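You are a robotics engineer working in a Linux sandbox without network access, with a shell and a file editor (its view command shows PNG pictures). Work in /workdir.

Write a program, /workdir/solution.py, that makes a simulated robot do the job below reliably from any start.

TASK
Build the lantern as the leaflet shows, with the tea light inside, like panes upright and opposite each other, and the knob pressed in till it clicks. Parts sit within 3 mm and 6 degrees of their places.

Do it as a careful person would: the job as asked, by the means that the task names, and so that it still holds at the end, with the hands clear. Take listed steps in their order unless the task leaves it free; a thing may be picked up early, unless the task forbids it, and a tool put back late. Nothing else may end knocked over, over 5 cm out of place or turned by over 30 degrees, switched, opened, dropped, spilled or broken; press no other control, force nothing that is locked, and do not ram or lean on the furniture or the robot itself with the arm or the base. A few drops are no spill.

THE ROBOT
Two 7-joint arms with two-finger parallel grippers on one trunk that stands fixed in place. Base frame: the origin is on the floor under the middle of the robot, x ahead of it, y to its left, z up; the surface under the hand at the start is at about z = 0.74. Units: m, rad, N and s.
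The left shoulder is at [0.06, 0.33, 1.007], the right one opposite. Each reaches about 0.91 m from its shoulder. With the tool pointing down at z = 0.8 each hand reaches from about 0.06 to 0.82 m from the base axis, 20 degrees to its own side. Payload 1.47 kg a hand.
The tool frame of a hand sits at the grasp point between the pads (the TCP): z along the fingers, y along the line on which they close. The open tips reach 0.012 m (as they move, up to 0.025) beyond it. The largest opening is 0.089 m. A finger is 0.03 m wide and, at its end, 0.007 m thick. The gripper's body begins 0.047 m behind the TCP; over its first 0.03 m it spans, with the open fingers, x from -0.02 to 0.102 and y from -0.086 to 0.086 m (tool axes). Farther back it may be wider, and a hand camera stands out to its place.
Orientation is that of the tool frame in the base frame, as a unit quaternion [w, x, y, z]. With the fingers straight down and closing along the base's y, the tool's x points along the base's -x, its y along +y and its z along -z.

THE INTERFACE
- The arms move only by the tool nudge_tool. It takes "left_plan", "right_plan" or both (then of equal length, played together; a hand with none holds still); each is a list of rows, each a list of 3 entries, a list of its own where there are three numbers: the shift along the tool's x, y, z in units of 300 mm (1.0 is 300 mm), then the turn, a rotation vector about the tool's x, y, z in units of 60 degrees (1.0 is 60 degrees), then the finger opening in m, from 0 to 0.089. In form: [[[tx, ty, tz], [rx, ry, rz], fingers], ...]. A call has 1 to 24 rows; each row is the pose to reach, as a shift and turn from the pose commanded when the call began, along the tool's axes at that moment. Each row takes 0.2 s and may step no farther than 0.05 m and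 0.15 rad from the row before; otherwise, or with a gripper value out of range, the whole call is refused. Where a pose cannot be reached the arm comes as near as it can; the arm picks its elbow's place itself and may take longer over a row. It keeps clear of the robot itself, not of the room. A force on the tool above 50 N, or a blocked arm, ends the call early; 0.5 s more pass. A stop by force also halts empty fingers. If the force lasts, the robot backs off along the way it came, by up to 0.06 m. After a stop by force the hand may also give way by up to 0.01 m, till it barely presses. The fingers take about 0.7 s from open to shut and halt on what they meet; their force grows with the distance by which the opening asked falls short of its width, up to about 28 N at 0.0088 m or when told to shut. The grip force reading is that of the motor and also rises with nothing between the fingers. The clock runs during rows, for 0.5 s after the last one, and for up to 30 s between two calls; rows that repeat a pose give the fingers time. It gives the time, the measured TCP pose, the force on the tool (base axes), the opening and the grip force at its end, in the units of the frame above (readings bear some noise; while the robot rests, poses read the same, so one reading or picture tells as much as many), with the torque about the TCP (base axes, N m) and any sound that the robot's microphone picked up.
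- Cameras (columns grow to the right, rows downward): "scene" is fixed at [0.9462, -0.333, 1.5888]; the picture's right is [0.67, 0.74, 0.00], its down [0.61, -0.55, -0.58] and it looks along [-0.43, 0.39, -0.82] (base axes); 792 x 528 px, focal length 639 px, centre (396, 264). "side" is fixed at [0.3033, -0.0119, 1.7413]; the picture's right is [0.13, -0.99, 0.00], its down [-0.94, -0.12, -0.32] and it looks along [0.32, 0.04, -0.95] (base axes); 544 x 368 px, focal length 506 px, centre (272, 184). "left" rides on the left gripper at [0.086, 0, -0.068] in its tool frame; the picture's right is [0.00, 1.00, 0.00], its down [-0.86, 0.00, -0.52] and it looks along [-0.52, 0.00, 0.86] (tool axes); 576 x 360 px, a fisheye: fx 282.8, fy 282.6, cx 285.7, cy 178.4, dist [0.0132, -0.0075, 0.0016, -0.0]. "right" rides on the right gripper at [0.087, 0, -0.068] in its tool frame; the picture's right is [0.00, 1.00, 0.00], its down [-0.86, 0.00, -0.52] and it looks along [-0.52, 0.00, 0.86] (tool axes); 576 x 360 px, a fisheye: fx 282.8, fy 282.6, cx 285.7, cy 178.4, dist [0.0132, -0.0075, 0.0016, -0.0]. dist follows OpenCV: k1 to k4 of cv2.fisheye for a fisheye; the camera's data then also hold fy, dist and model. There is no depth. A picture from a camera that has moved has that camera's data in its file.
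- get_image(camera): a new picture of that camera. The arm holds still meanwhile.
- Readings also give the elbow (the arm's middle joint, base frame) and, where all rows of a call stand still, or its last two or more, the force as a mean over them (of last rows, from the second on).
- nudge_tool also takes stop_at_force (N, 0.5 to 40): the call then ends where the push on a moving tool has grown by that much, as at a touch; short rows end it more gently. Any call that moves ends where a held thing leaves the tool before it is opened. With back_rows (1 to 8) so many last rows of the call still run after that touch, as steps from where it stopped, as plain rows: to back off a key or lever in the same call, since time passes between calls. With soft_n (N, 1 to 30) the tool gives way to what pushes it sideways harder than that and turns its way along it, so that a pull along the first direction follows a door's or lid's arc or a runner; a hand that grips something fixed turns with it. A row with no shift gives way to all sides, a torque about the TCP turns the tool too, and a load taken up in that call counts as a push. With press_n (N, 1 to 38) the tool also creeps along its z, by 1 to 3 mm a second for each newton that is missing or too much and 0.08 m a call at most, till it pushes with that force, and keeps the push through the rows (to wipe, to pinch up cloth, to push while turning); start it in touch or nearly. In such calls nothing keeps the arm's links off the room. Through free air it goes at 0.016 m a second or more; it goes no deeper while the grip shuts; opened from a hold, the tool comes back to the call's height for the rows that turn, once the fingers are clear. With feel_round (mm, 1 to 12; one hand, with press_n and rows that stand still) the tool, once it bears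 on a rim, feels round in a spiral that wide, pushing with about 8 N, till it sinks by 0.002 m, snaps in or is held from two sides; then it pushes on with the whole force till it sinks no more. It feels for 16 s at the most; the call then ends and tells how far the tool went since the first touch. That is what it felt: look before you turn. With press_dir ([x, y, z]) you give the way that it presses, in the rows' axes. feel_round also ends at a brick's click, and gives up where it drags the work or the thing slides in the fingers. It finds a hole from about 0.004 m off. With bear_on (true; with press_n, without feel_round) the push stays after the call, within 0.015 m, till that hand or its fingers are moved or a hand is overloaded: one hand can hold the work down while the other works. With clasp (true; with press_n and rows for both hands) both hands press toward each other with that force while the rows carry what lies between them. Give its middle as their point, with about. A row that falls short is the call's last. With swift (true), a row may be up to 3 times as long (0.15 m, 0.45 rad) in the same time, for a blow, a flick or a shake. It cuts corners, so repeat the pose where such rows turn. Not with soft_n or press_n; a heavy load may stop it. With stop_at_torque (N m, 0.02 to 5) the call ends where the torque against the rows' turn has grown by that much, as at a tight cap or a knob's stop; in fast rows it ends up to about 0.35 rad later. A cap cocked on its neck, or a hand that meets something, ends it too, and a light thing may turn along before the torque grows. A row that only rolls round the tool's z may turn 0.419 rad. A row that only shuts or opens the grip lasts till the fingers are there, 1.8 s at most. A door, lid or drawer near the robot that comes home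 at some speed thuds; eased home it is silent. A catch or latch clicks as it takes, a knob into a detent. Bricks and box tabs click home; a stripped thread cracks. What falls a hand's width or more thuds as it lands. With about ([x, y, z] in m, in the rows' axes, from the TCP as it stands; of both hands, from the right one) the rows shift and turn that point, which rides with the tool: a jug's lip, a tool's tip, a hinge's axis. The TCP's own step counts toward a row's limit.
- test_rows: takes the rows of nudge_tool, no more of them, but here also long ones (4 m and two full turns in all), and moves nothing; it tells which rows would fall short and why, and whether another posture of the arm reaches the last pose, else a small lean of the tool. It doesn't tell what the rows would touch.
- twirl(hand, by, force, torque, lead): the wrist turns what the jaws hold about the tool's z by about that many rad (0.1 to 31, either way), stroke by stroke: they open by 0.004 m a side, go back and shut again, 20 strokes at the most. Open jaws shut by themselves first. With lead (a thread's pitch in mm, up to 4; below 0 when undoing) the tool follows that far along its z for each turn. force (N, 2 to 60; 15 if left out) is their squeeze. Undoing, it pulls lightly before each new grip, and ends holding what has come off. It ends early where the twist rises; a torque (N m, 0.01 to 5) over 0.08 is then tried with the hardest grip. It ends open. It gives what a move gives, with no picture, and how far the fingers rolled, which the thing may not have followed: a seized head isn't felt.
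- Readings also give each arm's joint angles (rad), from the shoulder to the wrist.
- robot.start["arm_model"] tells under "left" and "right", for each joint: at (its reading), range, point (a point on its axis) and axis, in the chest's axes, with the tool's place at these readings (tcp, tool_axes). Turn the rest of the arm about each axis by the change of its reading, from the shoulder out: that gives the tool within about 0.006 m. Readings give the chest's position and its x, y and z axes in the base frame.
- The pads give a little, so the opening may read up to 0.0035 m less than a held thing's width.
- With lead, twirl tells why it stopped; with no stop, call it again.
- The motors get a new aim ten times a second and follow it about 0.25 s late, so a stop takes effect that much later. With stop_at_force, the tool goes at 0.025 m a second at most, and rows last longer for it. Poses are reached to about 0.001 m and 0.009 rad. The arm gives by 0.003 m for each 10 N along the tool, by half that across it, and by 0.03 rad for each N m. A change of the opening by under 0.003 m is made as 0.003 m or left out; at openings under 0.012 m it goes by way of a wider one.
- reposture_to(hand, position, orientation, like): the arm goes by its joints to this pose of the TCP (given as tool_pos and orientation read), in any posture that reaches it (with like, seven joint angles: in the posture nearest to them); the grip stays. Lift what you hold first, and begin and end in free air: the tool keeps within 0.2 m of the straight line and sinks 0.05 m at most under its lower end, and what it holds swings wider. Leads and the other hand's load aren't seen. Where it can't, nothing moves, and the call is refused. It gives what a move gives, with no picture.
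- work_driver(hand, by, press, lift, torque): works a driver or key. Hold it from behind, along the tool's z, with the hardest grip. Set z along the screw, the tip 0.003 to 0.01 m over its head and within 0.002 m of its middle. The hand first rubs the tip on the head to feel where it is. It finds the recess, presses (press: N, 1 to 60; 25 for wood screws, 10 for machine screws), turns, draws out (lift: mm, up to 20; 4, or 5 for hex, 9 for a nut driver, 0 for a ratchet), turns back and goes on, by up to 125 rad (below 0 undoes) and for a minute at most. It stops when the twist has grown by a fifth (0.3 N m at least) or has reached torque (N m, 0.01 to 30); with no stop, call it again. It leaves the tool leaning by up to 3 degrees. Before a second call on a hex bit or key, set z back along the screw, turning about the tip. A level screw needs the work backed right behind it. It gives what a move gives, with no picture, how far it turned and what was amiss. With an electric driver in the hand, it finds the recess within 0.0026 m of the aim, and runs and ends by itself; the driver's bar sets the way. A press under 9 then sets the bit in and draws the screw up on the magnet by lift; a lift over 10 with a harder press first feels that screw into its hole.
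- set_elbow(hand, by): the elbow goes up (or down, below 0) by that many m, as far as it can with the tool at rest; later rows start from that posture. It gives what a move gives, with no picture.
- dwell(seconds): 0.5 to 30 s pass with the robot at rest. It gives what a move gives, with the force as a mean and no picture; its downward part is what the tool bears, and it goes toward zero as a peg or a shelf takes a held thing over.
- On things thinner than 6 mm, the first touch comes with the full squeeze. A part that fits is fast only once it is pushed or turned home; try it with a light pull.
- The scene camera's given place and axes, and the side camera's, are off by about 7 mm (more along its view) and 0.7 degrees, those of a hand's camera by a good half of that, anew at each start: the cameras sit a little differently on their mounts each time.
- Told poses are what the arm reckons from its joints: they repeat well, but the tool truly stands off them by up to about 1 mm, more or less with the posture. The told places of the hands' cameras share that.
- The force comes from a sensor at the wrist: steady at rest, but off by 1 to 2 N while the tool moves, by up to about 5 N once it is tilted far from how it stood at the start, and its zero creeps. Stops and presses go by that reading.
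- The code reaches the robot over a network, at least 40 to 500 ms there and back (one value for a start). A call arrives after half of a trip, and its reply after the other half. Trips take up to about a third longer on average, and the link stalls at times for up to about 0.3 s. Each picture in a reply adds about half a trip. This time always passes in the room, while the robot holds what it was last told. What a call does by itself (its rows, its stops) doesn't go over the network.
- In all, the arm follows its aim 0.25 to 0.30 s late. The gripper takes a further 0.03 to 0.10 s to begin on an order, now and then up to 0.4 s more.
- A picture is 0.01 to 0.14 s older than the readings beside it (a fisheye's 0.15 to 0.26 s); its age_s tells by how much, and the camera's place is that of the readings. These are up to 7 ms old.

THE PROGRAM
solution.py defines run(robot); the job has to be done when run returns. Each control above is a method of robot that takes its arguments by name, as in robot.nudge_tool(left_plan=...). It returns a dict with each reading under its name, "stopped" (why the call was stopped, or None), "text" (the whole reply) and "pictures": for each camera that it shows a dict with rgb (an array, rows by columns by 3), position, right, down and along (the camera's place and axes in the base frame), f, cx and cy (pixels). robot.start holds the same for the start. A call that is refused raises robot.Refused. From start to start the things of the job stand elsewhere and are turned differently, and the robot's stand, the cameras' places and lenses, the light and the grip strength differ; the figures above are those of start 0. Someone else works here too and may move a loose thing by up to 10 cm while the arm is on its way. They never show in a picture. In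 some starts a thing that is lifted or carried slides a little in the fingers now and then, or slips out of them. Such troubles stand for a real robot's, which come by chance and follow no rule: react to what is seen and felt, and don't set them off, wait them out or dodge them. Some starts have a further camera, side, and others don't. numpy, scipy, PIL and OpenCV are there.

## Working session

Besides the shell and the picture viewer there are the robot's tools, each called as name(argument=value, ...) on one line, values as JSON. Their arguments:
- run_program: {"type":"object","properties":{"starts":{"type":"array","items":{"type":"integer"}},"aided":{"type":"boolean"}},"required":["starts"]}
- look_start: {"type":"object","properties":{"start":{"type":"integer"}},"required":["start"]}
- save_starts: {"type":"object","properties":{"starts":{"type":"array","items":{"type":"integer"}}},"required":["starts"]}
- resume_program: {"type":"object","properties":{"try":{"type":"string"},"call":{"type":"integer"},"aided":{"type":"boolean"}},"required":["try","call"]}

Start 0 reads:
t: 0.0
left_tool_pos: [0.47, 0.3039, 1.0132]
left_orientation: [0.001, 0.0, 1.0, 0.0]
left_wrist_force: [0.0, 0.0, 0.0]
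left_wrist_torque: [0.0, 0.0, 0.0]
left_width: 0.0889
left_gripper_force: 0.0
left_joint angles: [1.306, -0.511, -1.037, 2.121, -0.449, 1.323, -2.695]
left_elbow: [0.072, 0.4581, 1.276]
right_tool_pos: [0.4408, -0.14, 1.0527]
right_orientation: [-0.001, 0.0, 1.0, 0.0]
right_wrist_force: [0.0, 0.0, 0.0]
right_wrist_torque: [0.0, 0.0, 0.0]
right_width: 0.0889
right_gripper_force: 0.0
right_joint angles: [1.456, -0.298, -0.866, 1.983, -0.23, 1.361, -2.48]
right_elbow: [0.0939, -0.3879, 1.2971]
chest position: [0.0, -0.0, 1.0071]
chest axes: [[1.0, 0.0004, 0.0], [-0.0004, 1.0, 0.0], [0.0, 0.0, 1.0]]
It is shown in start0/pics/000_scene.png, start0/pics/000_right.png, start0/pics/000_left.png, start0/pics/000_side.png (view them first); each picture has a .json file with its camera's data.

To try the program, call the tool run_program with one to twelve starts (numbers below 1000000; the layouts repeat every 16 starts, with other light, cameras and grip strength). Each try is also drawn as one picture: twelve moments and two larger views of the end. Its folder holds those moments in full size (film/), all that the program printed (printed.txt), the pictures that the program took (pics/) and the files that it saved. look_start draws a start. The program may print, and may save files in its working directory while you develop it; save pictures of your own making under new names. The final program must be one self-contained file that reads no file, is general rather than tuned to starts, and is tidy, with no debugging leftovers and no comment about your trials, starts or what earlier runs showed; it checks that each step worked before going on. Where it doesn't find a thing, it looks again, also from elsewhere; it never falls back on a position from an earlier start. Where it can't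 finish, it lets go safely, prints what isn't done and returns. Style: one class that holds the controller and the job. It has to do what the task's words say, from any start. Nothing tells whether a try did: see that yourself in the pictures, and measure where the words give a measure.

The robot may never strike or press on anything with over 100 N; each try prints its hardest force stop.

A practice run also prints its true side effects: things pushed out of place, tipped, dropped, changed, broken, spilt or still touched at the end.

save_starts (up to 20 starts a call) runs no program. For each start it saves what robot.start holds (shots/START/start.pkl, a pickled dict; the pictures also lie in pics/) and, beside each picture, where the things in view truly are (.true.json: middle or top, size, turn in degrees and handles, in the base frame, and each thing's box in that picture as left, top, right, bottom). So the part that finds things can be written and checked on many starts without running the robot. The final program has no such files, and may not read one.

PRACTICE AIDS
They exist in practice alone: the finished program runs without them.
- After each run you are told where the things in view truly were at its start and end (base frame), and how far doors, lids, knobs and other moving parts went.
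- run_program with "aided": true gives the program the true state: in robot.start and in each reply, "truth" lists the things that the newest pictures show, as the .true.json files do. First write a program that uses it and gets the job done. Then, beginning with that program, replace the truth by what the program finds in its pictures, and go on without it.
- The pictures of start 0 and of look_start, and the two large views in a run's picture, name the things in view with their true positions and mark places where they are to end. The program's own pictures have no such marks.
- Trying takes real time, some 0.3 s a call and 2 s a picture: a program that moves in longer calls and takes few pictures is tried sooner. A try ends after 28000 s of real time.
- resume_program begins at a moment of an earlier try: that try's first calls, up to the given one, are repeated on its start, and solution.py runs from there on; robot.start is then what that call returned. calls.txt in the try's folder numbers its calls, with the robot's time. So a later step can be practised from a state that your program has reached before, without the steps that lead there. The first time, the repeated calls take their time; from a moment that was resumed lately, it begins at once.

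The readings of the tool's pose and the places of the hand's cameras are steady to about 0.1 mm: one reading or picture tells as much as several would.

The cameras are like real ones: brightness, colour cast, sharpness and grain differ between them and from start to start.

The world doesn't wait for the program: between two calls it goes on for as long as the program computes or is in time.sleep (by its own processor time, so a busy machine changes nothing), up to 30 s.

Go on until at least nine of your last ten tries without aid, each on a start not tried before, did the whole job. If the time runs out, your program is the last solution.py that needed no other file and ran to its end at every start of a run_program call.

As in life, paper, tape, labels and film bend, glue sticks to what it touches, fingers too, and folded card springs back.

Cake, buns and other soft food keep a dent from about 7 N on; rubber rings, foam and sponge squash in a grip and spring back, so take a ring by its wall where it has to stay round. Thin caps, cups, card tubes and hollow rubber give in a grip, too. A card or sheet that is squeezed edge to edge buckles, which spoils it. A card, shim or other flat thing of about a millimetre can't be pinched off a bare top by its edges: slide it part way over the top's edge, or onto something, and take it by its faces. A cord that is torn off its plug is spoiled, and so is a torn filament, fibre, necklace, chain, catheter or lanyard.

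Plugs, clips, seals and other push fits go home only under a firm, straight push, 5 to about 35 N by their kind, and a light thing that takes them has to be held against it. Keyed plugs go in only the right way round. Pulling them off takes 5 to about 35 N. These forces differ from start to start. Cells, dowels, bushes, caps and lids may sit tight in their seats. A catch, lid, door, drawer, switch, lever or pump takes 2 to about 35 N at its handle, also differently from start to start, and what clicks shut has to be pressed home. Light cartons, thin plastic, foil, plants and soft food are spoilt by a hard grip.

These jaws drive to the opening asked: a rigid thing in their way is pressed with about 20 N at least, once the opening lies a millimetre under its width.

```bash
cd /workdir; ls -laR . | head -50; cat start0/pics/*.json; nproc; free -g; python3 -c "import numpy, scipy, cv2, PIL; print(numpy.__version__, scipy.__version__, cv2.__version__, PIL.__version__)"; python3 --version; pip list 2>/dev/null
```

```text
.:
total 16
drwxr-xr-x  4 agent agent 4096 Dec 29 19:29 .
drwxr-xr-x 22 root  root  4096 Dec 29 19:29 ..
drwxr-xr-x  2 agent agent 4096 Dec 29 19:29 pics
drwxr-xr-x  3 agent agent 4096 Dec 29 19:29 start0

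./pics:
total 8
drwxr-xr-x 2 agent agent 4096 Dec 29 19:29 .
drwxr-xr-x 4 agent agent 4096 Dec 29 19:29 ..

./start0:
total 12
drwxr-xr-x 3 agent agent 4096 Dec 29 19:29 .
drwxr-xr-x 4 agent agent 4096 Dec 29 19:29 ..
drwxr-xr-x 2 agent agent 4096 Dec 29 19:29 pics

./start0/pics:
total 1420
drwxr-xr-x 2 agent agent   4096 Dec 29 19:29 .
drwxr-xr-x 3 agent agent   4096 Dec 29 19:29 ..
-rw-r--r-- 1 agent agent    270 Jan  1  1970 000_left.json
-rw-r--r-- 1 agent agent 256051 Jan  1  1970 000_left.png
-rw-r--r-- 1 agent agent    268 Jan  1  1970 000_right.json
-rw-r--r-- 1 agent agent 276686 Jan  1  1970 000_right.png
-rw-r--r-- 1 agent agent    197 Jan  1  1970 000_scene.json
-rw-r--r-- 1 agent agent 565390 Jan  1  1970 000_scene.png
-rw-r--r-- 1 agent agent    199 Jan  1  1970 000_side.json
-rw-r--r-- 1 agent agent 320784 Jan  1  1970 000_side.png
{"position": [0.3833, 0.3038, 1.0809], "right": [-0.0015, 1.0, -0.0004], "down": [0.8559, 0.0015, 0.5171], "along": [0.5171, 0.0005, -0.8559], "f": 282.8, "cx": 285.7, "cy": 178.4, "fy": 282.6, "dist": [0.0132, -0.0075, 0.0016, -0.0], "model": "fisheye", "age_s": 0.192}{"position": [0.3547, -0.1398, 1.1197], "right": [-0.0015, 1.0, 0.0005], "down": [0.857, 0.0011, 0.5154], "along": [0.5154, 0.0012, -0.857], "f": 282.8, "cx": 285.7, "cy": 178.4, "fy": 282.6, "dist": [0.0132, -0.0075, 0.0016, -0.0], "model": "fisheye", "age_s": 0.226}{"position": [0.9462, -0.333, 1.5888], "right": [0.6696, 0.7427, 0.0], "down": [0.6073, -0.5475, -0.5757], "along": [-0.4276, 0.3855, -0.8176], "f": 639.1, "cx": 396.0, "cy": 264.0, "age_s": 0.099}{"position": [0.3033, -0.0119, 1.7413], "right": [0.1252, -0.9921, 0.0], "down": [-0.9383, -0.1184, -0.3248], "along": [0.3222, 0.0407, -0.9458], "f": 505.5, "cx": 272.0, "cy": 184.0, "age_s": 0.095}2
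               total        used        free      shared  buff/cache   available
Mem:               3           0           3           0           0           3
Swap:              0           0           0
2.3.5 1.16.1 4.12.0 12.3.0
Python 3.13.15
```

View /workdir/start0/pics/000_scene.png

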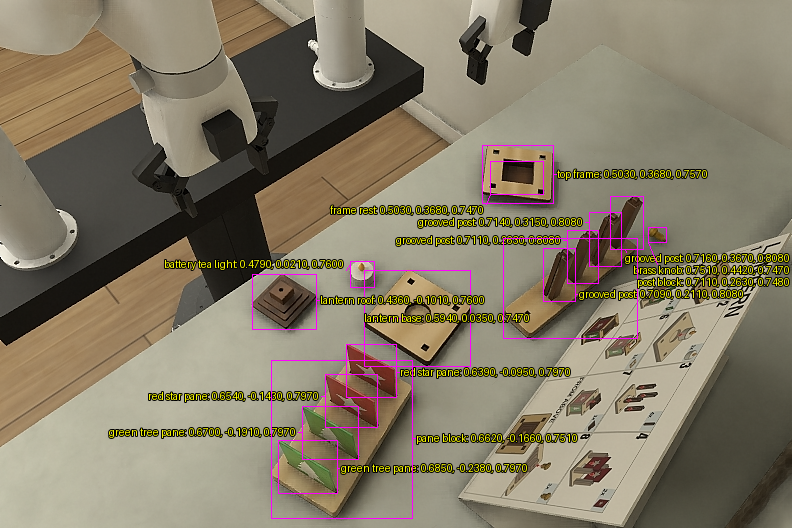

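View /workdir/start0/pics/000_right.png

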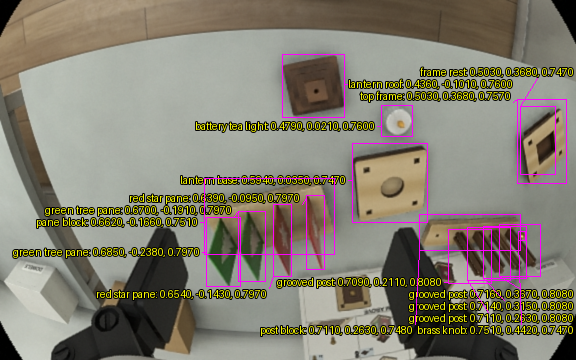

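View /workdir/start0/pics/000_left.png

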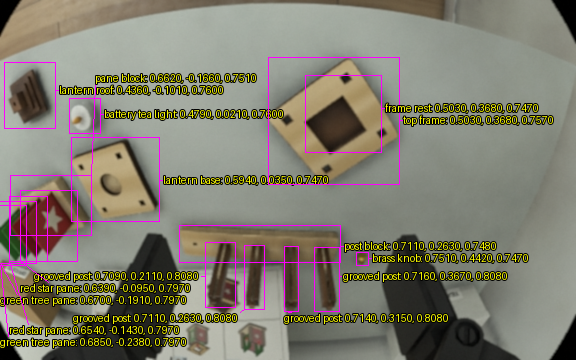

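View /workdir/start0/pics/000_side.png

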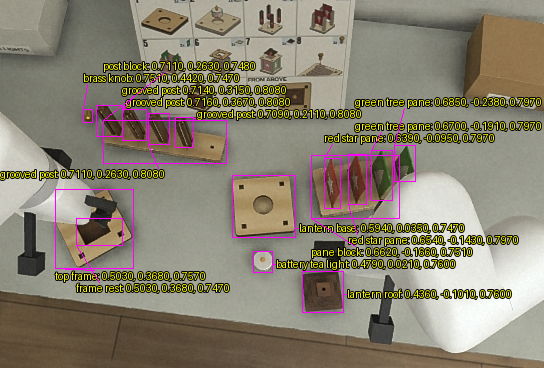

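save_starts(starts=[0,1,2,3,4,5,6,7,8,9,10,11,12,13,14,15])

```text
shots/0: start.pkl, pics/000_scene.true.json, pics/000_right.true.json, pics/000_left.true.json, pics/000_side.true.json
shots/1: start.pkl, pics/000_scene.true.json, pics/000_right.true.json, pics/000_left.true.json, pics/000_side.true.json
shots/2: start.pkl, pics/000_scene.true.json, pics/000_right.true.json, pics/000_left.true.json, pics/000_side.true.json
shots/3: start.pkl, pics/000_scene.true.json, pics/000_right.true.json, pics/000_left.true.json, pics/000_side.true.json
shots/4: start.pkl, pics/000_scene.true.json, pics/000_right.true.json, pics/000_left.true.json, pics/000_side.true.json
shots/5: start.pkl, pics/000_scene.true.json, pics/000_right.true.json, pics/000_left.true.json, pics/000_side.true.json
shots/6: start.pkl, pics/000_scene.true.json, pics/000_right.true.json, pics/000_left.true.json, pics/000_side.true.json
shots/7: start.pkl, pics/000_scene.true.json, pics/000_right.true.json, pics/000_left.true.json, pics/000_side.true.json
shots/8: start.pkl, pics/000_scene.true.json, pics/000_right.true.json, pics/000_left.true.json, pics/000_side.true.json
shots/9: start.pkl, pics/000_scene.true.json, pics/000_right.true.json, pics/000_left.true.json, pics/000_side.true.json
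shots/10: start.pkl, pics/000_scene.true.json, pics/000_right.true.json, pics/000_left.true.json, pics/000_side.true.json
shots/11: start.pkl, pics/000_scene.true.json, pics/000_right.true.json, pics/000_left.true.json, pics/000_side.true.json
shots/12: start.pkl, pics/000_scene.true.json, pics/000_right.true.json, pics/000_left.true.json, pics/000_side.true.json
shots/13: start.pkl, pics/000_scene.true.json, pics/000_right.true.json, pics/000_left.true.json, pics/000_side.true.json
shots/14: start.pkl, pics/000_scene.true.json, pics/000_right.true.json, pics/000_left.true.json, pics/000_side.true.json
shots/15: start.pkl, pics/000_scene.true.json, pics/000_right.true.json, pics/000_left.true.json, pics/000_side.true.json
```

```bash
cd /workdir; mkdir -p dev view; cat > dev/summ.py <<'E'
import json,pickle,glob
for s in range(16):
    d=pickle.load(open(f'shots/{s}/start.pkl','rb'))
    th={}
    print('== start',s,list(d['pictures']), d['left_tool_pos'], d['right_tool_pos'], d['chest position'], d['pictures']['scene']['position'], d['pictures']['scene']['f'])
    seen=set()
    for f in sorted(glob.glob(f'shots/{s}/pics/*.true.json'),key=lambda f:'scene' not in f):
        for t in json.load(open(f))['things']:
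            k=(t['name'],tuple(t['centre']))
            if k in seen: continue
            seen.add(k)
            print('  ',t['name'],t['centre'],t['size'],t['yaw'],t['tilt'],t['foot_top_z'], '' if 'scene' in f else f)
E
python3 dev/summ.py
python3 - <<'E'
import pickle, numpy as np
from PIL import Image
for g in range(4):
    ims=[pickle.load(open(f'/workdir/shots/{s}/start.pkl','rb'))['pictures']['scene']['rgb'] for s in range(g*4,g*4+4)]
    print([i.shape for i in ims])
    H=max(i.shape[0] for i in ims);W=max(i.shape[1] for i in ims)
    o=np.zeros((2*H,2*W,3),np.uint8)
    for k,i in enumerate(ims): o[(k//2)*H:(k//2)*H+i.shape[0],(k%2)*W:(k%2)*W+i.shape[1]]=i
    Image.fromarray(o).save(f'/workdir/view/scenes{g}.png')
E
```

```text
== start 0 ['scene', 'right', 'left', 'side'] [0.47, 0.3039, 1.0132] [0.4408, -0.14, 1.0527] [0.0, -0.0, 1.0071] [ 0.9462 -0.333   1.5888] 639.1
   lantern base [0.594, 0.035, 0.747] [0.12, 0.12, 0.014] 102.0 0 [0.74, 0.754] 
   grooved post [0.716, 0.367, 0.808] [0.018, 0.018, 0.121] 87.0 0 [0.748, 0.869] 
   grooved post [0.714, 0.315, 0.808] [0.018, 0.018, 0.121] 177.0 0 [0.748, 0.869] 
   grooved post [0.711, 0.263, 0.808] [0.018, 0.018, 0.121] 87.0 0 [0.748, 0.869] 
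   grooved post [0.709, 0.211, 0.808] [0.018, 0.018, 0.121] 177.0 0 [0.748, 0.869] 
   battery tea light [0.479, 0.021, 0.76] [0.038, 0.038, 0.041] -19.0 0 [0.74, 0.781] 
   red star pane [0.639, -0.095, 0.797] [0.073, 0.003, 0.104] 17.0 2 [0.745, 0.849] 
   green tree pane [0.67, -0.191, 0.797] [0.073, 0.003, 0.104] 17.0 2 [0.745, 0.849] 
   red star pane [0.654, -0.143, 0.797] [0.073, 0.003, 0.104] 17.0 2 [0.745, 0.849] 
   green tree pane [0.685, -0.238, 0.797] [0.073, 0.003, 0.104] 17.0 2 [0.745, 0.849] 
   top frame [0.503, 0.368, 0.757] [0.12, 0.12, 0.007] -52.0 0 [0.754, 0.761] 
   lantern roof [0.436, -0.101, 0.76] [0.072, 0.072, 0.04] 102.0 0 [0.74, 0.78] 
   brass knob [0.751, 0.442, 0.747] [0.018, 0.018, 0.03] 65.0 79 [0.733, 0.761] 
   frame rest [0.503, 0.368, 0.747] [0.08, 0.11, 0.014] -52.0 0 [0.74, 0.754] 
   post block [0.711, 0.263, 0.748] [0.256, 0.056, 0.016] -93.0 0 [0.74, 0.756] 
   pane block [0.662, -0.166, 0.751] [0.2, 0.1, 0.023] -73.0 0 [0.74, 0.763] 
== start 1 ['scene', 'right', 'left', 'side'] [0.295, 0.6545, 1.0638] [0.387, -0.0636, 1.0645] [-0.0001, -0.0, 1.0071] [ 0.2178 -0.5175  1.4506] 681.3
   lantern base [0.512, 0.087, 0.747] [0.12, 0.12, 0.014] -13.0 0 [0.74, 0.754] 
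   grooved post [0.678, 0.413, 0.808] [0.018, 0.018, 0.121] 85.0 0 [0.748, 0.869] 
   grooved post [0.674, 0.361, 0.808] [0.018, 0.018, 0.121] 175.0 0 [0.748, 0.869] 
   grooved post [0.669, 0.309, 0.808] [0.018, 0.018, 0.121] 85.0 0 [0.748, 0.869] 
   grooved post [0.665, 0.257, 0.808] [0.018, 0.018, 0.121] 175.0 0 [0.748, 0.869] 
   battery tea light [0.446, 0.269, 0.76] [0.038, 0.038, 0.041] 112.0 0 [0.74, 0.781] 
   red star pane [0.707, 0.071, 0.797] [0.073, 0.003, 0.104] 1.0 2 [0.745, 0.849] 
   green tree pane [0.709, -0.029, 0.797] [0.073, 0.003, 0.104] 1.0 2 [0.745, 0.849] 
   red star pane [0.708, 0.021, 0.797] [0.073, 0.003, 0.104] 1.0 2 [0.745, 0.849] 
   green tree pane [0.71, -0.079, 0.797] [0.073, 0.003, 0.104] 1.0 2 [0.745, 0.849] 
   top frame [0.47, 0.463, 0.757] [0.12, 0.12, 0.007] -86.0 0 [0.754, 0.761] 
   lantern roof [0.619, -0.177, 0.76] [0.072, 0.072, 0.04] -176.0 0 [0.74, 0.78] 
   brass knob [0.605, 0.238, 0.747] [0.018, 0.018, 0.03] -53.0 79 [0.736, 0.759] 
   frame rest [0.47, 0.463, 0.747] [0.08, 0.11, 0.014] -86.0 0 [0.74, 0.754] 
== start 2 ['scene', 'right', 'left', 'side'] [0.3474, 0.6086, 1.0269] [0.4452, -0.6737, 1.029] [0.0, -0.0002, 1.0069] [ 0.6959 -1.1941  1.8147] 725.3
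   lantern base [0.623, 0.004, 0.747] [0.12, 0.12, 0.014] 92.0 0 [0.74, 0.754] 
   grooved post [0.667, 0.377, 0.808] [0.018, 0.018, 0.121] 76.0 0 [0.748, 0.869] 
   grooved post [0.654, 0.327, 0.808] [0.018, 0.018, 0.121] 166.0 0 [0.748, 0.869] 
   grooved post [0.641, 0.277, 0.808] [0.018, 0.018, 0.121] 76.0 0 [0.748, 0.869] 
   grooved post [0.629, 0.226, 0.808] [0.018, 0.018, 0.121] 166.0 0 [0.748, 0.869] 
   battery tea light [0.472, 0.459, 0.76] [0.038, 0.038, 0.041] -10.0 0 [0.74, 0.781] 
   red star pane [0.555, -0.145, 0.797] [0.073, 0.003, 0.104] 22.0 2 [0.745, 0.849] 
   green tree pane [0.592, -0.238, 0.797] [0.073, 0.003, 0.104] 22.0 2 [0.745, 0.849] 
   red star pane [0.574, -0.191, 0.797] [0.073, 0.003, 0.104] 22.0 2 [0.745, 0.849] 
   green tree pane [0.61, -0.284, 0.797] [0.073, 0.003, 0.104] 22.0 2 [0.745, 0.849] 
   top frame [0.446, 0.289, 0.757] [0.12, 0.12, 0.007] -96.0 0 [0.754, 0.761] 
   lantern roof [0.422, -0.139, 0.76] [0.072, 0.072, 0.04] -7.0 0 [0.74, 0.78] 
   brass knob [0.546, 0.21, 0.747] [0.018, 0.018, 0.03] -161.0 79 [0.733, 0.761] 
   frame rest [0.446, 0.289, 0.747] [0.08, 0.11, 0.014] -96.0 0 [0.74, 0.754] 
== start 3 ['scene', 'right', 'left', 'side'] [0.3819, 0.2621, 1.0879] [0.4784, -0.1154, 1.0134] [-0.0001, -0.0001, 1.0069] [0.336  0.7533 1.5602] 488.2
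   lantern base [0.479, -0.047, 0.747] [0.12, 0.12, 0.014] -71.0 0 [0.74, 0.754] 
   grooved post [0.629, 0.499, 0.808] [0.018, 0.018, 0.121] 120.0 0 [0.748, 0.869] 
   grooved post [0.655, 0.454, 0.808] [0.018, 0.018, 0.121] -150.0 0 [0.748, 0.869] 
   grooved post [0.681, 0.409, 0.808] [0.018, 0.018, 0.121] 120.0 0 [0.748, 0.869] 
   grooved post [0.707, 0.364, 0.808] [0.018, 0.018, 0.121] -150.0 0 [0.748, 0.869] 
   battery tea light [0.588, 0.17, 0.76] [0.038, 0.038, 0.041] -65.0 0 [0.74, 0.781] 
   red star pane [0.702, 0.006, 0.797] [0.073, 0.003, 0.104] -22.0 2 [0.745, 0.849] 
   green tree pane [0.664, -0.086, 0.797] [0.073, 0.003, 0.104] -22.0 2 [0.745, 0.849] 
   red star pane [0.683, -0.04, 0.797] [0.073, 0.003, 0.104] -22.0 2 [0.745, 0.849] 
   green tree pane [0.645, -0.132, 0.797] [0.073, 0.003, 0.104] -22.0 2 [0.745, 0.849] 
   top frame [0.46, 0.453, 0.757] [0.12, 0.12, 0.007] -111.0 0 [0.754, 0.761] 
   lantern roof [0.46, 0.137, 0.76] [0.072, 0.072, 0.04] 45.0 0 [0.74, 0.78] 
   brass knob [0.53, 0.283, 0.747] [0.018, 0.018, 0.03] 160.0 79 [0.733, 0.761] 
   pane block [0.674, -0.062, 0.751] [0.2, 0.1, 0.023] -112.0 0 [0.74, 0.763] 
   frame rest [0.46, 0.453, 0.747] [0.08, 0.11, 0.014] -111.0 0 [0.74, 0.754] 
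== start 4 ['scene', 'right', 'left', 'side'] [0.2746, 0.6678, 1.072] [0.4607, -0.0423, 1.0196] [0.0001, 0.0, 1.0072] [0.2597 0.7654 1.6775] 592.2
   lantern base [0.477, 0.169, 0.747] [0.12, 0.12, 0.014] 49.0 0 [0.74, 0.754] 
   grooved post [0.636, 0.551, 0.808] [0.018, 0.018, 0.121] 83.0 0 [0.748, 0.869] 
   grooved post [0.63, 0.5, 0.808] [0.018, 0.018, 0.121] 173.0 0 [0.748, 0.869] 
   grooved post [0.624, 0.448, 0.808] [0.018, 0.018, 0.121] 83.0 0 [0.748, 0.869] 
   grooved post [0.618, 0.396, 0.808] [0.018, 0.018, 0.121] 173.0 0 [0.748, 0.869] 
   battery tea light [0.709, 0.179, 0.76] [0.038, 0.038, 0.041] -53.0 0 [0.74, 0.781] 
   red star pane [0.64, 0.015, 0.797] [0.073, 0.003, 0.104] -21.0 2 [0.745, 0.849] 
   green tree pane [0.604, -0.079, 0.797] [0.073, 0.003, 0.104] -21.0 2 [0.745, 0.849] 
   red star pane [0.622, -0.032, 0.797] [0.073, 0.003, 0.104] -21.0 2 [0.745, 0.849] 
   green tree pane [0.586, -0.125, 0.797] [0.073, 0.003, 0.104] -21.0 2 [0.745, 0.849] 
   top frame [0.492, 0.455, 0.757] [0.12, 0.12, 0.007] -94.0 0 [0.754, 0.761] 
   lantern roof [0.466, -0.077, 0.76] [0.072, 0.072, 0.04] 63.0 0 [0.74, 0.78] 
   brass knob [0.747, 0.256, 0.747] [0.018, 0.018, 0.03] 119.0 79 [0.733, 0.761] 
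   pane block [0.613, -0.054, 0.751] [0.2, 0.1, 0.023] -111.0 0 [0.74, 0.763] 
   frame rest [0.492, 0.455, 0.747] [0.08, 0.11, 0.014] -94.0 0 [0.74, 0.754] 
== start 5 ['scene', 'right', 'left', 'side'] [0.4437, 0.6754, 1.028] [0.4355, -0.1578, 1.054] [0.0, -0.0001, 1.007] [ 0.7466 -0.6408  1.4137] 622.9
   lantern base [0.52, 0.033, 0.747] [0.12, 0.12, 0.014] -7.0 0 [0.74, 0.754] 
   grooved post [0.759, 0.376, 0.808] [0.018, 0.018, 0.121] 81.0 0 [0.748, 0.869] 
   grooved post [0.75, 0.325, 0.808] [0.018, 0.018, 0.121] 171.0 0 [0.748, 0.869] 
   grooved post [0.742, 0.274, 0.808] [0.018, 0.018, 0.121] 81.0 0 [0.748, 0.869] 
   grooved post [0.734, 0.223, 0.808] [0.018, 0.018, 0.121] 171.0 0 [0.748, 0.869] 
   battery tea light [0.475, 0.181, 0.76] [0.038, 0.038, 0.041] -84.0 0 [0.74, 0.781] 
   red star pane [0.605, -0.161, 0.797] [0.073, 0.003, 0.104] -6.0 2 [0.745, 0.849] 
   green tree pane [0.595, -0.26, 0.797] [0.073, 0.003, 0.104] -6.0 2 [0.745, 0.849] 
   red star pane [0.6, -0.211, 0.797] [0.073, 0.003, 0.104] -6.0 2 [0.745, 0.849] 
   green tree pane [0.59, -0.31, 0.797] [0.073, 0.003, 0.104] -6.0 2 [0.745, 0.849] 
   top frame [0.593, 0.239, 0.757] [0.12, 0.12, 0.007] -89.0 0 [0.754, 0.761] 
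   lantern roof [0.681, -0.023, 0.76] [0.072, 0.072, 0.04] -178.0 0 [0.74, 0.78] 
   brass knob [0.658, 0.064, 0.747] [0.018, 0.018, 0.03] -128.0 79 [0.736, 0.759] 
   pane block [0.598, -0.234, 0.751] [0.2, 0.1, 0.023] -96.0 0 [0.74, 0.763] 
== start 6 ['scene', 'right', 'left', 'side'] [0.4373, 0.1512, 0.9969] [0.4061, -0.2232, 1.0576] [0.0001, 0.0001, 1.0069] [ 0.3486 -0.6986  1.3837] 656.1
   lantern base [0.517, 0.006, 0.747] [0.12, 0.12, 0.014] 50.0 0 [0.74, 0.754] 
   grooved post [0.657, 0.167, 0.808] [0.018, 0.018, 0.121] 99.0 0 [0.748, 0.869] 
   grooved post [0.666, 0.115, 0.808] [0.018, 0.018, 0.121] -171.0 0 [0.748, 0.869] 
   grooved post [0.674, 0.064, 0.808] [0.018, 0.018, 0.121] 99.0 0 [0.748, 0.869] 
   grooved post [0.682, 0.012, 0.808] [0.018, 0.018, 0.121] -171.0 0 [0.748, 0.869] 
   battery tea light [0.649, 0.265, 0.76] [0.038, 0.038, 0.041] -172.0 0 [0.74, 0.781] 
   red star pane [0.664, -0.216, 0.797] [0.073, 0.003, 0.104] 4.0 2 [0.745, 0.849] 
   green tree pane [0.67, -0.316, 0.797] [0.073, 0.003, 0.104] 4.0 2 [0.745, 0.849] 
   red star pane [0.667, -0.266, 0.797] [0.073, 0.003, 0.104] 4.0 2 [0.745, 0.849] 
   green tree pane [0.673, -0.366, 0.797] [0.073, 0.003, 0.104] 4.0 2 [0.745, 0.849] 
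   top frame [0.52, 0.184, 0.757] [0.12, 0.12, 0.007] -77.0 0 [0.754, 0.761] 
   lantern roof [0.484, -0.154, 0.76] [0.072, 0.072, 0.04] -107.0 0 [0.74, 0.78] 
   brass knob [0.714, 0.036, 0.747] [0.018, 0.018, 0.03] 31.0 79 [0.732, 0.763] 
   frame rest [0.52, 0.184, 0.747] [0.08, 0.11, 0.014] -77.0 0 [0.74, 0.754] 
   post block [0.674, 0.064, 0.748] [0.256, 0.056, 0.016] -81.0 0 [0.74, 0.756] 
   pane block [0.668, -0.29, 0.751] [0.2, 0.1, 0.023] -86.0 0 [0.74, 0.763] 
== start 7 ['scene', 'right', 'left', 'side'] [0.4569, 0.6597, 1.0409] [0.5443, -0.2354, 0.9932] [-0.0001, 0.0, 1.007] [ 0.8219 -0.7202  1.4618] 621.7
   lantern base [0.554, -0.028, 0.747] [0.12, 0.12, 0.014] 117.0 0 [0.74, 0.754] 
   grooved post [0.703, 0.276, 0.808] [0.018, 0.018, 0.121] 96.0 0 [0.748, 0.869] 
   grooved post [0.709, 0.225, 0.808] [0.018, 0.018, 0.121] -174.0 0 [0.748, 0.869] 
   grooved post [0.715, 0.173, 0.808] [0.018, 0.018, 0.121] 96.0 0 [0.748, 0.869] 
   grooved post [0.72, 0.121, 0.808] [0.018, 0.018, 0.121] -174.0 0 [0.748, 0.869] 
   battery tea light [0.412, -0.043, 0.76] [0.038, 0.038, 0.041] 23.0 0 [0.74, 0.781] 
   red star pane [0.662, -0.262, 0.797] [0.073, 0.003, 0.104] -4.0 2 [0.745, 0.849] 
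   green tree pane [0.655, -0.362, 0.797] [0.073, 0.003, 0.104] -4.0 2 [0.745, 0.849] 
   red star pane [0.658, -0.312, 0.797] [0.073, 0.003, 0.104] -4.0 2 [0.745, 0.849] 
   green tree pane [0.651, -0.412, 0.797] [0.073, 0.003, 0.104] -4.0 2 [0.745, 0.849] 
   top frame [0.536, 0.203, 0.757] [0.12, 0.12, 0.007] -102.0 0 [0.754, 0.761] 
   lantern roof [0.527, -0.224, 0.76] [0.072, 0.072, 0.04] 85.0 0 [0.74, 0.78] 
   brass knob [0.575, 0.338, 0.747] [0.018, 0.018, 0.03] 169.0 79 [0.733, 0.761] 
   pane block [0.657, -0.336, 0.751] [0.2, 0.1, 0.023] -94.0 0 [0.74, 0.763] 
== start 8 ['scene', 'right', 'left', 'side'] [0.4684, 0.2013, 0.9852] [0.4136, -0.2077, 1.0839] [0.0001, -0.0, 1.007] [ 0.9124 -0.5546  1.4274] 629.0
   lantern base [0.562, 0.026, 0.747] [0.12, 0.12, 0.014] 98.0 0 [0.74, 0.754] 
   grooved post [0.625, 0.353, 0.808] [0.018, 0.018, 0.121] 121.0 0 [0.748, 0.869] 
   grooved post [0.652, 0.308, 0.808] [0.018, 0.018, 0.121] -149.0 0 [0.748, 0.869] 
   grooved post [0.678, 0.263, 0.808] [0.018, 0.018, 0.121] 121.0 0 [0.748, 0.869] 
   grooved post [0.705, 0.218, 0.808] [0.018, 0.018, 0.121] -149.0 0 [0.748, 0.869] 
   battery tea light [0.46, -0.102, 0.76] [0.038, 0.038, 0.041] 7.0 0 [0.74, 0.781] 
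   red star pane [0.654, -0.166, 0.797] [0.073, 0.003, 0.104] -8.0 2 [0.745, 0.849] 
   green tree pane [0.641, -0.265, 0.797] [0.073, 0.003, 0.104] -8.0 2 [0.745, 0.849] 
   red star pane [0.647, -0.216, 0.797] [0.073, 0.003, 0.104] -8.0 2 [0.745, 0.849] 
   green tree pane [0.634, -0.315, 0.797] [0.073, 0.003, 0.104] -8.0 2 [0.745, 0.849] 
   top frame [0.495, 0.298, 0.757] [0.12, 0.12, 0.007] -84.0 0 [0.754, 0.761] 
   lantern roof [0.484, -0.259, 0.76] [0.072, 0.072, 0.04] 139.0 0 [0.74, 0.78] 
   brass knob [0.695, 0.115, 0.747] [0.018, 0.018, 0.03] -172.0 79 [0.736, 0.759] 
   frame rest [0.495, 0.298, 0.747] [0.08, 0.11, 0.014] -84.0 0 [0.74, 0.754] 
   post block [0.678, 0.263, 0.748] [0.256, 0.056, 0.016] -59.0 0 [0.74, 0.756] 
   pane block [0.644, -0.239, 0.751] [0.2, 0.1, 0.023] -98.0 0 [0.74, 0.763] 
== start 9 ['scene', 'right', 'left', 'side'] [0.4755, 0.6369, 0.994] [0.3204, -0.634, 1.0324] [0.0002, 0.0, 1.0069] [ 0.0945 -0.88    2.0179] 725.3
   lantern base [0.551, -0.069, 0.747] [0.12, 0.12, 0.014] -178.0 0 [0.74, 0.754] 
   grooved post [0.71, 0.322, 0.808] [0.018, 0.018, 0.121] 82.0 0 [0.748, 0.869] 
   grooved post [0.703, 0.271, 0.808] [0.018, 0.018, 0.121] 172.0 0 [0.748, 0.869] 
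   grooved post [0.696, 0.219, 0.808] [0.018, 0.018, 0.121] 82.0 0 [0.748, 0.869] 
   grooved post [0.689, 0.168, 0.808] [0.018, 0.018, 0.121] 172.0 0 [0.748, 0.869] 
   battery tea light [0.801, 0.176, 0.76] [0.038, 0.038, 0.041] -74.0 0 [0.74, 0.781] 
   red star pane [0.686, -0.211, 0.797] [0.073, 0.003, 0.104] 15.0 2 [0.745, 0.849] 
   green tree pane [0.713, -0.307, 0.797] [0.073, 0.003, 0.104] 15.0 2 [0.745, 0.849] 
   red star pane [0.7, -0.259, 0.797] [0.073, 0.003, 0.104] 15.0 2 [0.745, 0.849] 
   green tree pane [0.726, -0.356, 0.797] [0.073, 0.003, 0.104] 15.0 2 [0.745, 0.849] 
   top frame [0.558, 0.182, 0.757] [0.12, 0.12, 0.007] -97.0 0 [0.754, 0.761] 
   lantern roof [0.51, -0.221, 0.76] [0.072, 0.072, 0.04] -6.0 0 [0.74, 0.78] 
   brass knob [0.764, 0.032, 0.747] [0.018, 0.018, 0.03] -180.0 79 [0.736, 0.759] 
== start 10 ['scene', 'right', 'left', 'side'] [0.442, 0.6768, 1.0278] [0.4258, -0.1817, 1.0444] [0.0001, 0.0, 1.0071] [ 0.4397 -0.4998  1.65  ] 546.3
   lantern base [0.701, -0.018, 0.747] [0.12, 0.12, 0.014] 11.0 0 [0.74, 0.754] 
   grooved post [0.686, 0.357, 0.808] [0.018, 0.018, 0.121] 85.0 0 [0.748, 0.869] 
   grooved post [0.681, 0.306, 0.808] [0.018, 0.018, 0.121] 175.0 0 [0.748, 0.869] 
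   grooved post [0.677, 0.254, 0.808] [0.018, 0.018, 0.121] 85.0 0 [0.748, 0.869] 
   grooved post [0.672, 0.202, 0.808] [0.018, 0.018, 0.121] 175.0 0 [0.748, 0.869] 
   battery tea light [0.521, 0.084, 0.76] [0.038, 0.038, 0.041] -157.0 0 [0.74, 0.781] 
   red star pane [0.584, -0.146, 0.797] [0.073, 0.003, 0.104] 21.0 2 [0.745, 0.849] 
   green tree pane [0.62, -0.239, 0.797] [0.073, 0.003, 0.104] 21.0 2 [0.745, 0.849] 
   red star pane [0.602, -0.193, 0.797] [0.073, 0.003, 0.104] 21.0 2 [0.745, 0.849] 
   green tree pane [0.638, -0.286, 0.797] [0.073, 0.003, 0.104] 21.0 2 [0.745, 0.849] 
   top frame [0.523, 0.309, 0.757] [0.12, 0.12, 0.007] -101.0 0 [0.754, 0.761] 
   lantern roof [0.557, -0.013, 0.76] [0.072, 0.072, 0.04] -53.0 0 [0.74, 0.78] 
   brass knob [0.565, 0.173, 0.747] [0.018, 0.018, 0.03] 116.0 79 [0.733, 0.761] 
   pane block [0.611, -0.215, 0.751] [0.2, 0.1, 0.023] -69.0 0 [0.74, 0.763] 
== start 11 ['scene', 'right', 'left', 'side'] [0.4315, 0.1666, 1.01] [0.4144, -0.2079, 1.0521] [-0.0001, -0.0001, 1.0068] [ 0.5323 -0.62    1.4166] 585.5
   lantern base [0.498, 0.058, 0.747] [0.12, 0.12, 0.014] 139.0 0 [0.74, 0.754] 
   grooved post [0.622, 0.408, 0.808] [0.018, 0.018, 0.121] 113.0 0 [0.748, 0.869] 
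   grooved post [0.643, 0.36, 0.808] [0.018, 0.018, 0.121] -157.0 0 [0.748, 0.869] 
   grooved post [0.663, 0.312, 0.808] [0.018, 0.018, 0.121] 113.0 0 [0.748, 0.869] 
   grooved post [0.683, 0.264, 0.808] [0.018, 0.018, 0.121] -157.0 0 [0.748, 0.869] 
   battery tea light [0.519, -0.075, 0.76] [0.038, 0.038, 0.041] 166.0 0 [0.74, 0.781] 
   red star pane [0.641, -0.109, 0.797] [0.073, 0.003, 0.104] 21.0 2 [0.745, 0.849] 
   green tree pane [0.676, -0.203, 0.797] [0.073, 0.003, 0.104] 21.0 2 [0.745, 0.849] 
   red star pane [0.659, -0.156, 0.797] [0.073, 0.003, 0.104] 21.0 2 [0.745, 0.849] 
   green tree pane [0.694, -0.25, 0.797] [0.073, 0.003, 0.104] 21.0 2 [0.745, 0.849] 
   top frame [0.491, 0.263, 0.757] [0.12, 0.12, 0.007] -96.0 0 [0.754, 0.761] 
   lantern roof [0.504, -0.163, 0.76] [0.072, 0.072, 0.04] 76.0 0 [0.74, 0.78] 
   brass knob [0.681, 0.003, 0.747] [0.018, 0.018, 0.03] 102.0 79 [0.736, 0.759] 
   frame rest [0.491, 0.263, 0.747] [0.08, 0.11, 0.014] -96.0 0 [0.74, 0.754] 
   post block [0.663, 0.312, 0.748] [0.256, 0.056, 0.016] -67.0 0 [0.74, 0.756] 
   pane block [0.667, -0.178, 0.751] [0.2, 0.1, 0.023] -69.0 0 [0.74, 0.763] 
== start 12 ['scene', 'right', 'left', 'side'] [0.4526, 0.6651, 1.0846] [0.4012, -0.2317, 1.036] [0.0, -0.0001, 1.0069] [ 0.5132 -0.6194  1.453 ] 555.2
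   lantern base [0.461, -0.065, 0.747] [0.12, 0.12, 0.014] -97.0 0 [0.74, 0.754] 
   grooved post [0.669, 0.334, 0.808] [0.018, 0.018, 0.121] 86.0 0 [0.748, 0.869] 
   grooved post [0.665, 0.282, 0.808] [0.018, 0.018, 0.121] 176.0 0 [0.748, 0.869] 
   grooved post [0.662, 0.23, 0.808] [0.018, 0.018, 0.121] 86.0 0 [0.748, 0.869] 
   grooved post [0.658, 0.178, 0.808] [0.018, 0.018, 0.121] 176.0 0 [0.748, 0.869] 
   battery tea light [0.67, -0.015, 0.76] [0.038, 0.038, 0.041] -7.0 0 [0.74, 0.781] 
   red star pane [0.6, -0.089, 0.797] [0.073, 0.003, 0.104] 0.0 2 [0.745, 0.849] 
   green tree pane [0.6, -0.189, 0.797] [0.073, 0.003, 0.104] 0.0 2 [0.745, 0.849] 
   red star pane [0.6, -0.139, 0.797] [0.073, 0.003, 0.104] 0.0 2 [0.745, 0.849] 
   green tree pane [0.6, -0.239, 0.797] [0.073, 0.003, 0.104] 0.0 2 [0.745, 0.849] 
   top frame [0.453, 0.259, 0.757] [0.12, 0.12, 0.007] -111.0 0 [0.754, 0.761] 
   lantern roof [0.433, -0.261, 0.76] [0.072, 0.072, 0.04] 157.0 0 [0.74, 0.78] 
   brass knob [0.545, 0.084, 0.747] [0.018, 0.018, 0.03] -8.0 79 [0.736, 0.759] 
   pane block [0.6, -0.162, 0.751] [0.2, 0.1, 0.023] -90.0 0 [0.74, 0.763] 
== start 13 ['scene', 'right', 'left', 'side'] [0.354, 0.6019, 1.0272] [0.4364, -0.1547, 1.072] [0.0, -0.0002, 1.0069] [ 0.5603 -0.7066  1.5062] 542.9
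   lantern base [0.522, 0.043, 0.747] [0.12, 0.12, 0.014] -131.0 0 [0.74, 0.754] 
   grooved post [0.673, 0.32, 0.808] [0.018, 0.018, 0.121] 89.0 0 [0.748, 0.869] 
   grooved post [0.672, 0.268, 0.808] [0.018, 0.018, 0.121] 179.0 0 [0.748, 0.869] 
   grooved post [0.671, 0.216, 0.808] [0.018, 0.018, 0.121] 89.0 0 [0.748, 0.869] 
   grooved post [0.67, 0.164, 0.808] [0.018, 0.018, 0.121] 179.0 0 [0.748, 0.869] 
   battery tea light [0.408, -0.125, 0.76] [0.038, 0.038, 0.041] -2.0 0 [0.74, 0.781] 
   red star pane [0.637, -0.263, 0.797] [0.073, 0.003, 0.104] 11.0 2 [0.745, 0.849] 
   green tree pane [0.655, -0.361, 0.797] [0.073, 0.003, 0.104] 11.0 2 [0.745, 0.849] 
   red star pane [0.646, -0.312, 0.797] [0.073, 0.003, 0.104] 11.0 2 [0.745, 0.849] 
   green tree pane [0.665, -0.41, 0.797] [0.073, 0.003, 0.104] 11.0 2 [0.745, 0.849] 
   top frame [0.464, 0.25, 0.757] [0.12, 0.12, 0.007] -112.0 0 [0.754, 0.761] 
   lantern roof [0.552, -0.107, 0.76] [0.072, 0.072, 0.04] 152.0 0 [0.74, 0.78] 
   brass knob [0.577, 0.354, 0.747] [0.018, 0.018, 0.03] -168.0 79 [0.736, 0.759] 
   pane block [0.65, -0.335, 0.751] [0.2, 0.1, 0.023] -79.0 0 [0.74, 0.763] 
== start 14 ['scene', 'right', 'left', 'side'] [0.4439, 0.6749, 1.0278] [0.3481, -0.608, 1.0375] [0.0002, 0.0001, 1.0072] [ 0.0768 -0.5108  1.7804] 725.3
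   lantern base [0.678, 0.006, 0.747] [0.12, 0.12, 0.014] -32.0 0 [0.74, 0.754] 
   grooved post [0.633, 0.339, 0.808] [0.018, 0.018, 0.121] 88.0 0 [0.748, 0.869] 
   grooved post [0.631, 0.287, 0.808] [0.018, 0.018, 0.121] 178.0 0 [0.748, 0.869] 
   grooved post [0.628, 0.235, 0.808] [0.018, 0.018, 0.121] 88.0 0 [0.748, 0.869] 
   grooved post [0.626, 0.183, 0.808] [0.018, 0.018, 0.121] 178.0 0 [0.748, 0.869] 
   battery tea light [0.534, 0.109, 0.76] [0.038, 0.038, 0.041] -34.0 0 [0.74, 0.781] 
   red star pane [0.702, -0.223, 0.797] [0.073, 0.003, 0.104] 2.0 2 [0.745, 0.849] 
   green tree pane [0.706, -0.323, 0.797] [0.073, 0.003, 0.104] 2.0 2 [0.745, 0.849] 
   red star pane [0.704, -0.273, 0.797] [0.073, 0.003, 0.104] 2.0 2 [0.745, 0.849] 
   green tree pane [0.708, -0.373, 0.797] [0.073, 0.003, 0.104] 2.0 2 [0.745, 0.849] 
   top frame [0.482, 0.258, 0.757] [0.12, 0.12, 0.007] -54.0 0 [0.754, 0.761] 
   lantern roof [0.548, -0.236, 0.76] [0.072, 0.072, 0.04] -56.0 0 [0.74, 0.78] 
   brass knob [0.721, 0.278, 0.747] [0.018, 0.018, 0.03] 81.0 79 [0.733, 0.761] 
== start 15 ['scene', 'right', 'left', 'side'] [0.4999, 0.3322, 1.0479] [0.4613, -0.0359, 1.0034] [-0.0001, -0.0, 1.007] [0.3503 0.8118 1.3261] 631.2
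   lantern base [0.549, 0.171, 0.747] [0.12, 0.12, 0.014] 88.0 0 [0.74, 0.754] 
   grooved post [0.749, 0.432, 0.808] [0.018, 0.018, 0.121] 86.0 0 [0.748, 0.869] 
   grooved post [0.745, 0.38, 0.808] [0.018, 0.018, 0.121] 176.0 0 [0.748, 0.869] 
   grooved post [0.742, 0.328, 0.808] [0.018, 0.018, 0.121] 86.0 0 [0.748, 0.869] 
   grooved post [0.738, 0.276, 0.808] [0.018, 0.018, 0.121] 176.0 0 [0.748, 0.869] 
   battery tea light [0.526, -0.091, 0.76] [0.038, 0.038, 0.041] 161.0 0 [0.74, 0.781] 
   red star pane [0.706, 0.054, 0.797] [0.073, 0.003, 0.104] -4.0 2 [0.745, 0.849] 
   green tree pane [0.699, -0.046, 0.797] [0.073, 0.003, 0.104] -4.0 2 [0.745, 0.849] 
   red star pane [0.702, 0.004, 0.797] [0.073, 0.003, 0.104] -4.0 2 [0.745, 0.849] 
   green tree pane [0.695, -0.096, 0.797] [0.073, 0.003, 0.104] -4.0 2 [0.745, 0.849] 
   top frame [0.534, 0.356, 0.757] [0.12, 0.12, 0.007] -93.0 0 [0.754, 0.761] 
   lantern roof [0.66, -0.215, 0.76] [0.072, 0.072, 0.04] 20.0 0 [0.74, 0.78] 
   brass knob [0.639, 0.346, 0.747] [0.018, 0.018, 0.03] 124.0 79 [0.733, 0.761] 
   frame rest [0.534, 0.356, 0.747] [0.08, 0.11, 0.014] -93.0 0 [0.74, 0.754] 
   pane block [0.701, -0.02, 0.751] [0.2, 0.1, 0.023] -94.0 0 [0.74, 0.763] 
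   post block [0.742, 0.328, 0.748] [0.256, 0.056, 0.016] -94.0 0 [0.74, 0.756] 
[(528, 792, 3), (528, 792, 3), (528, 792, 3), (528, 792, 3)]
[(528, 792, 3), (528, 792, 3), (528, 792, 3), (528, 792, 3)]
[(528, 792, 3), (528, 792, 3), (528, 792, 3), (528, 792, 3)]
[(528, 792, 3), (528, 792, 3), (528, 792, 3), (528, 792, 3)]
```

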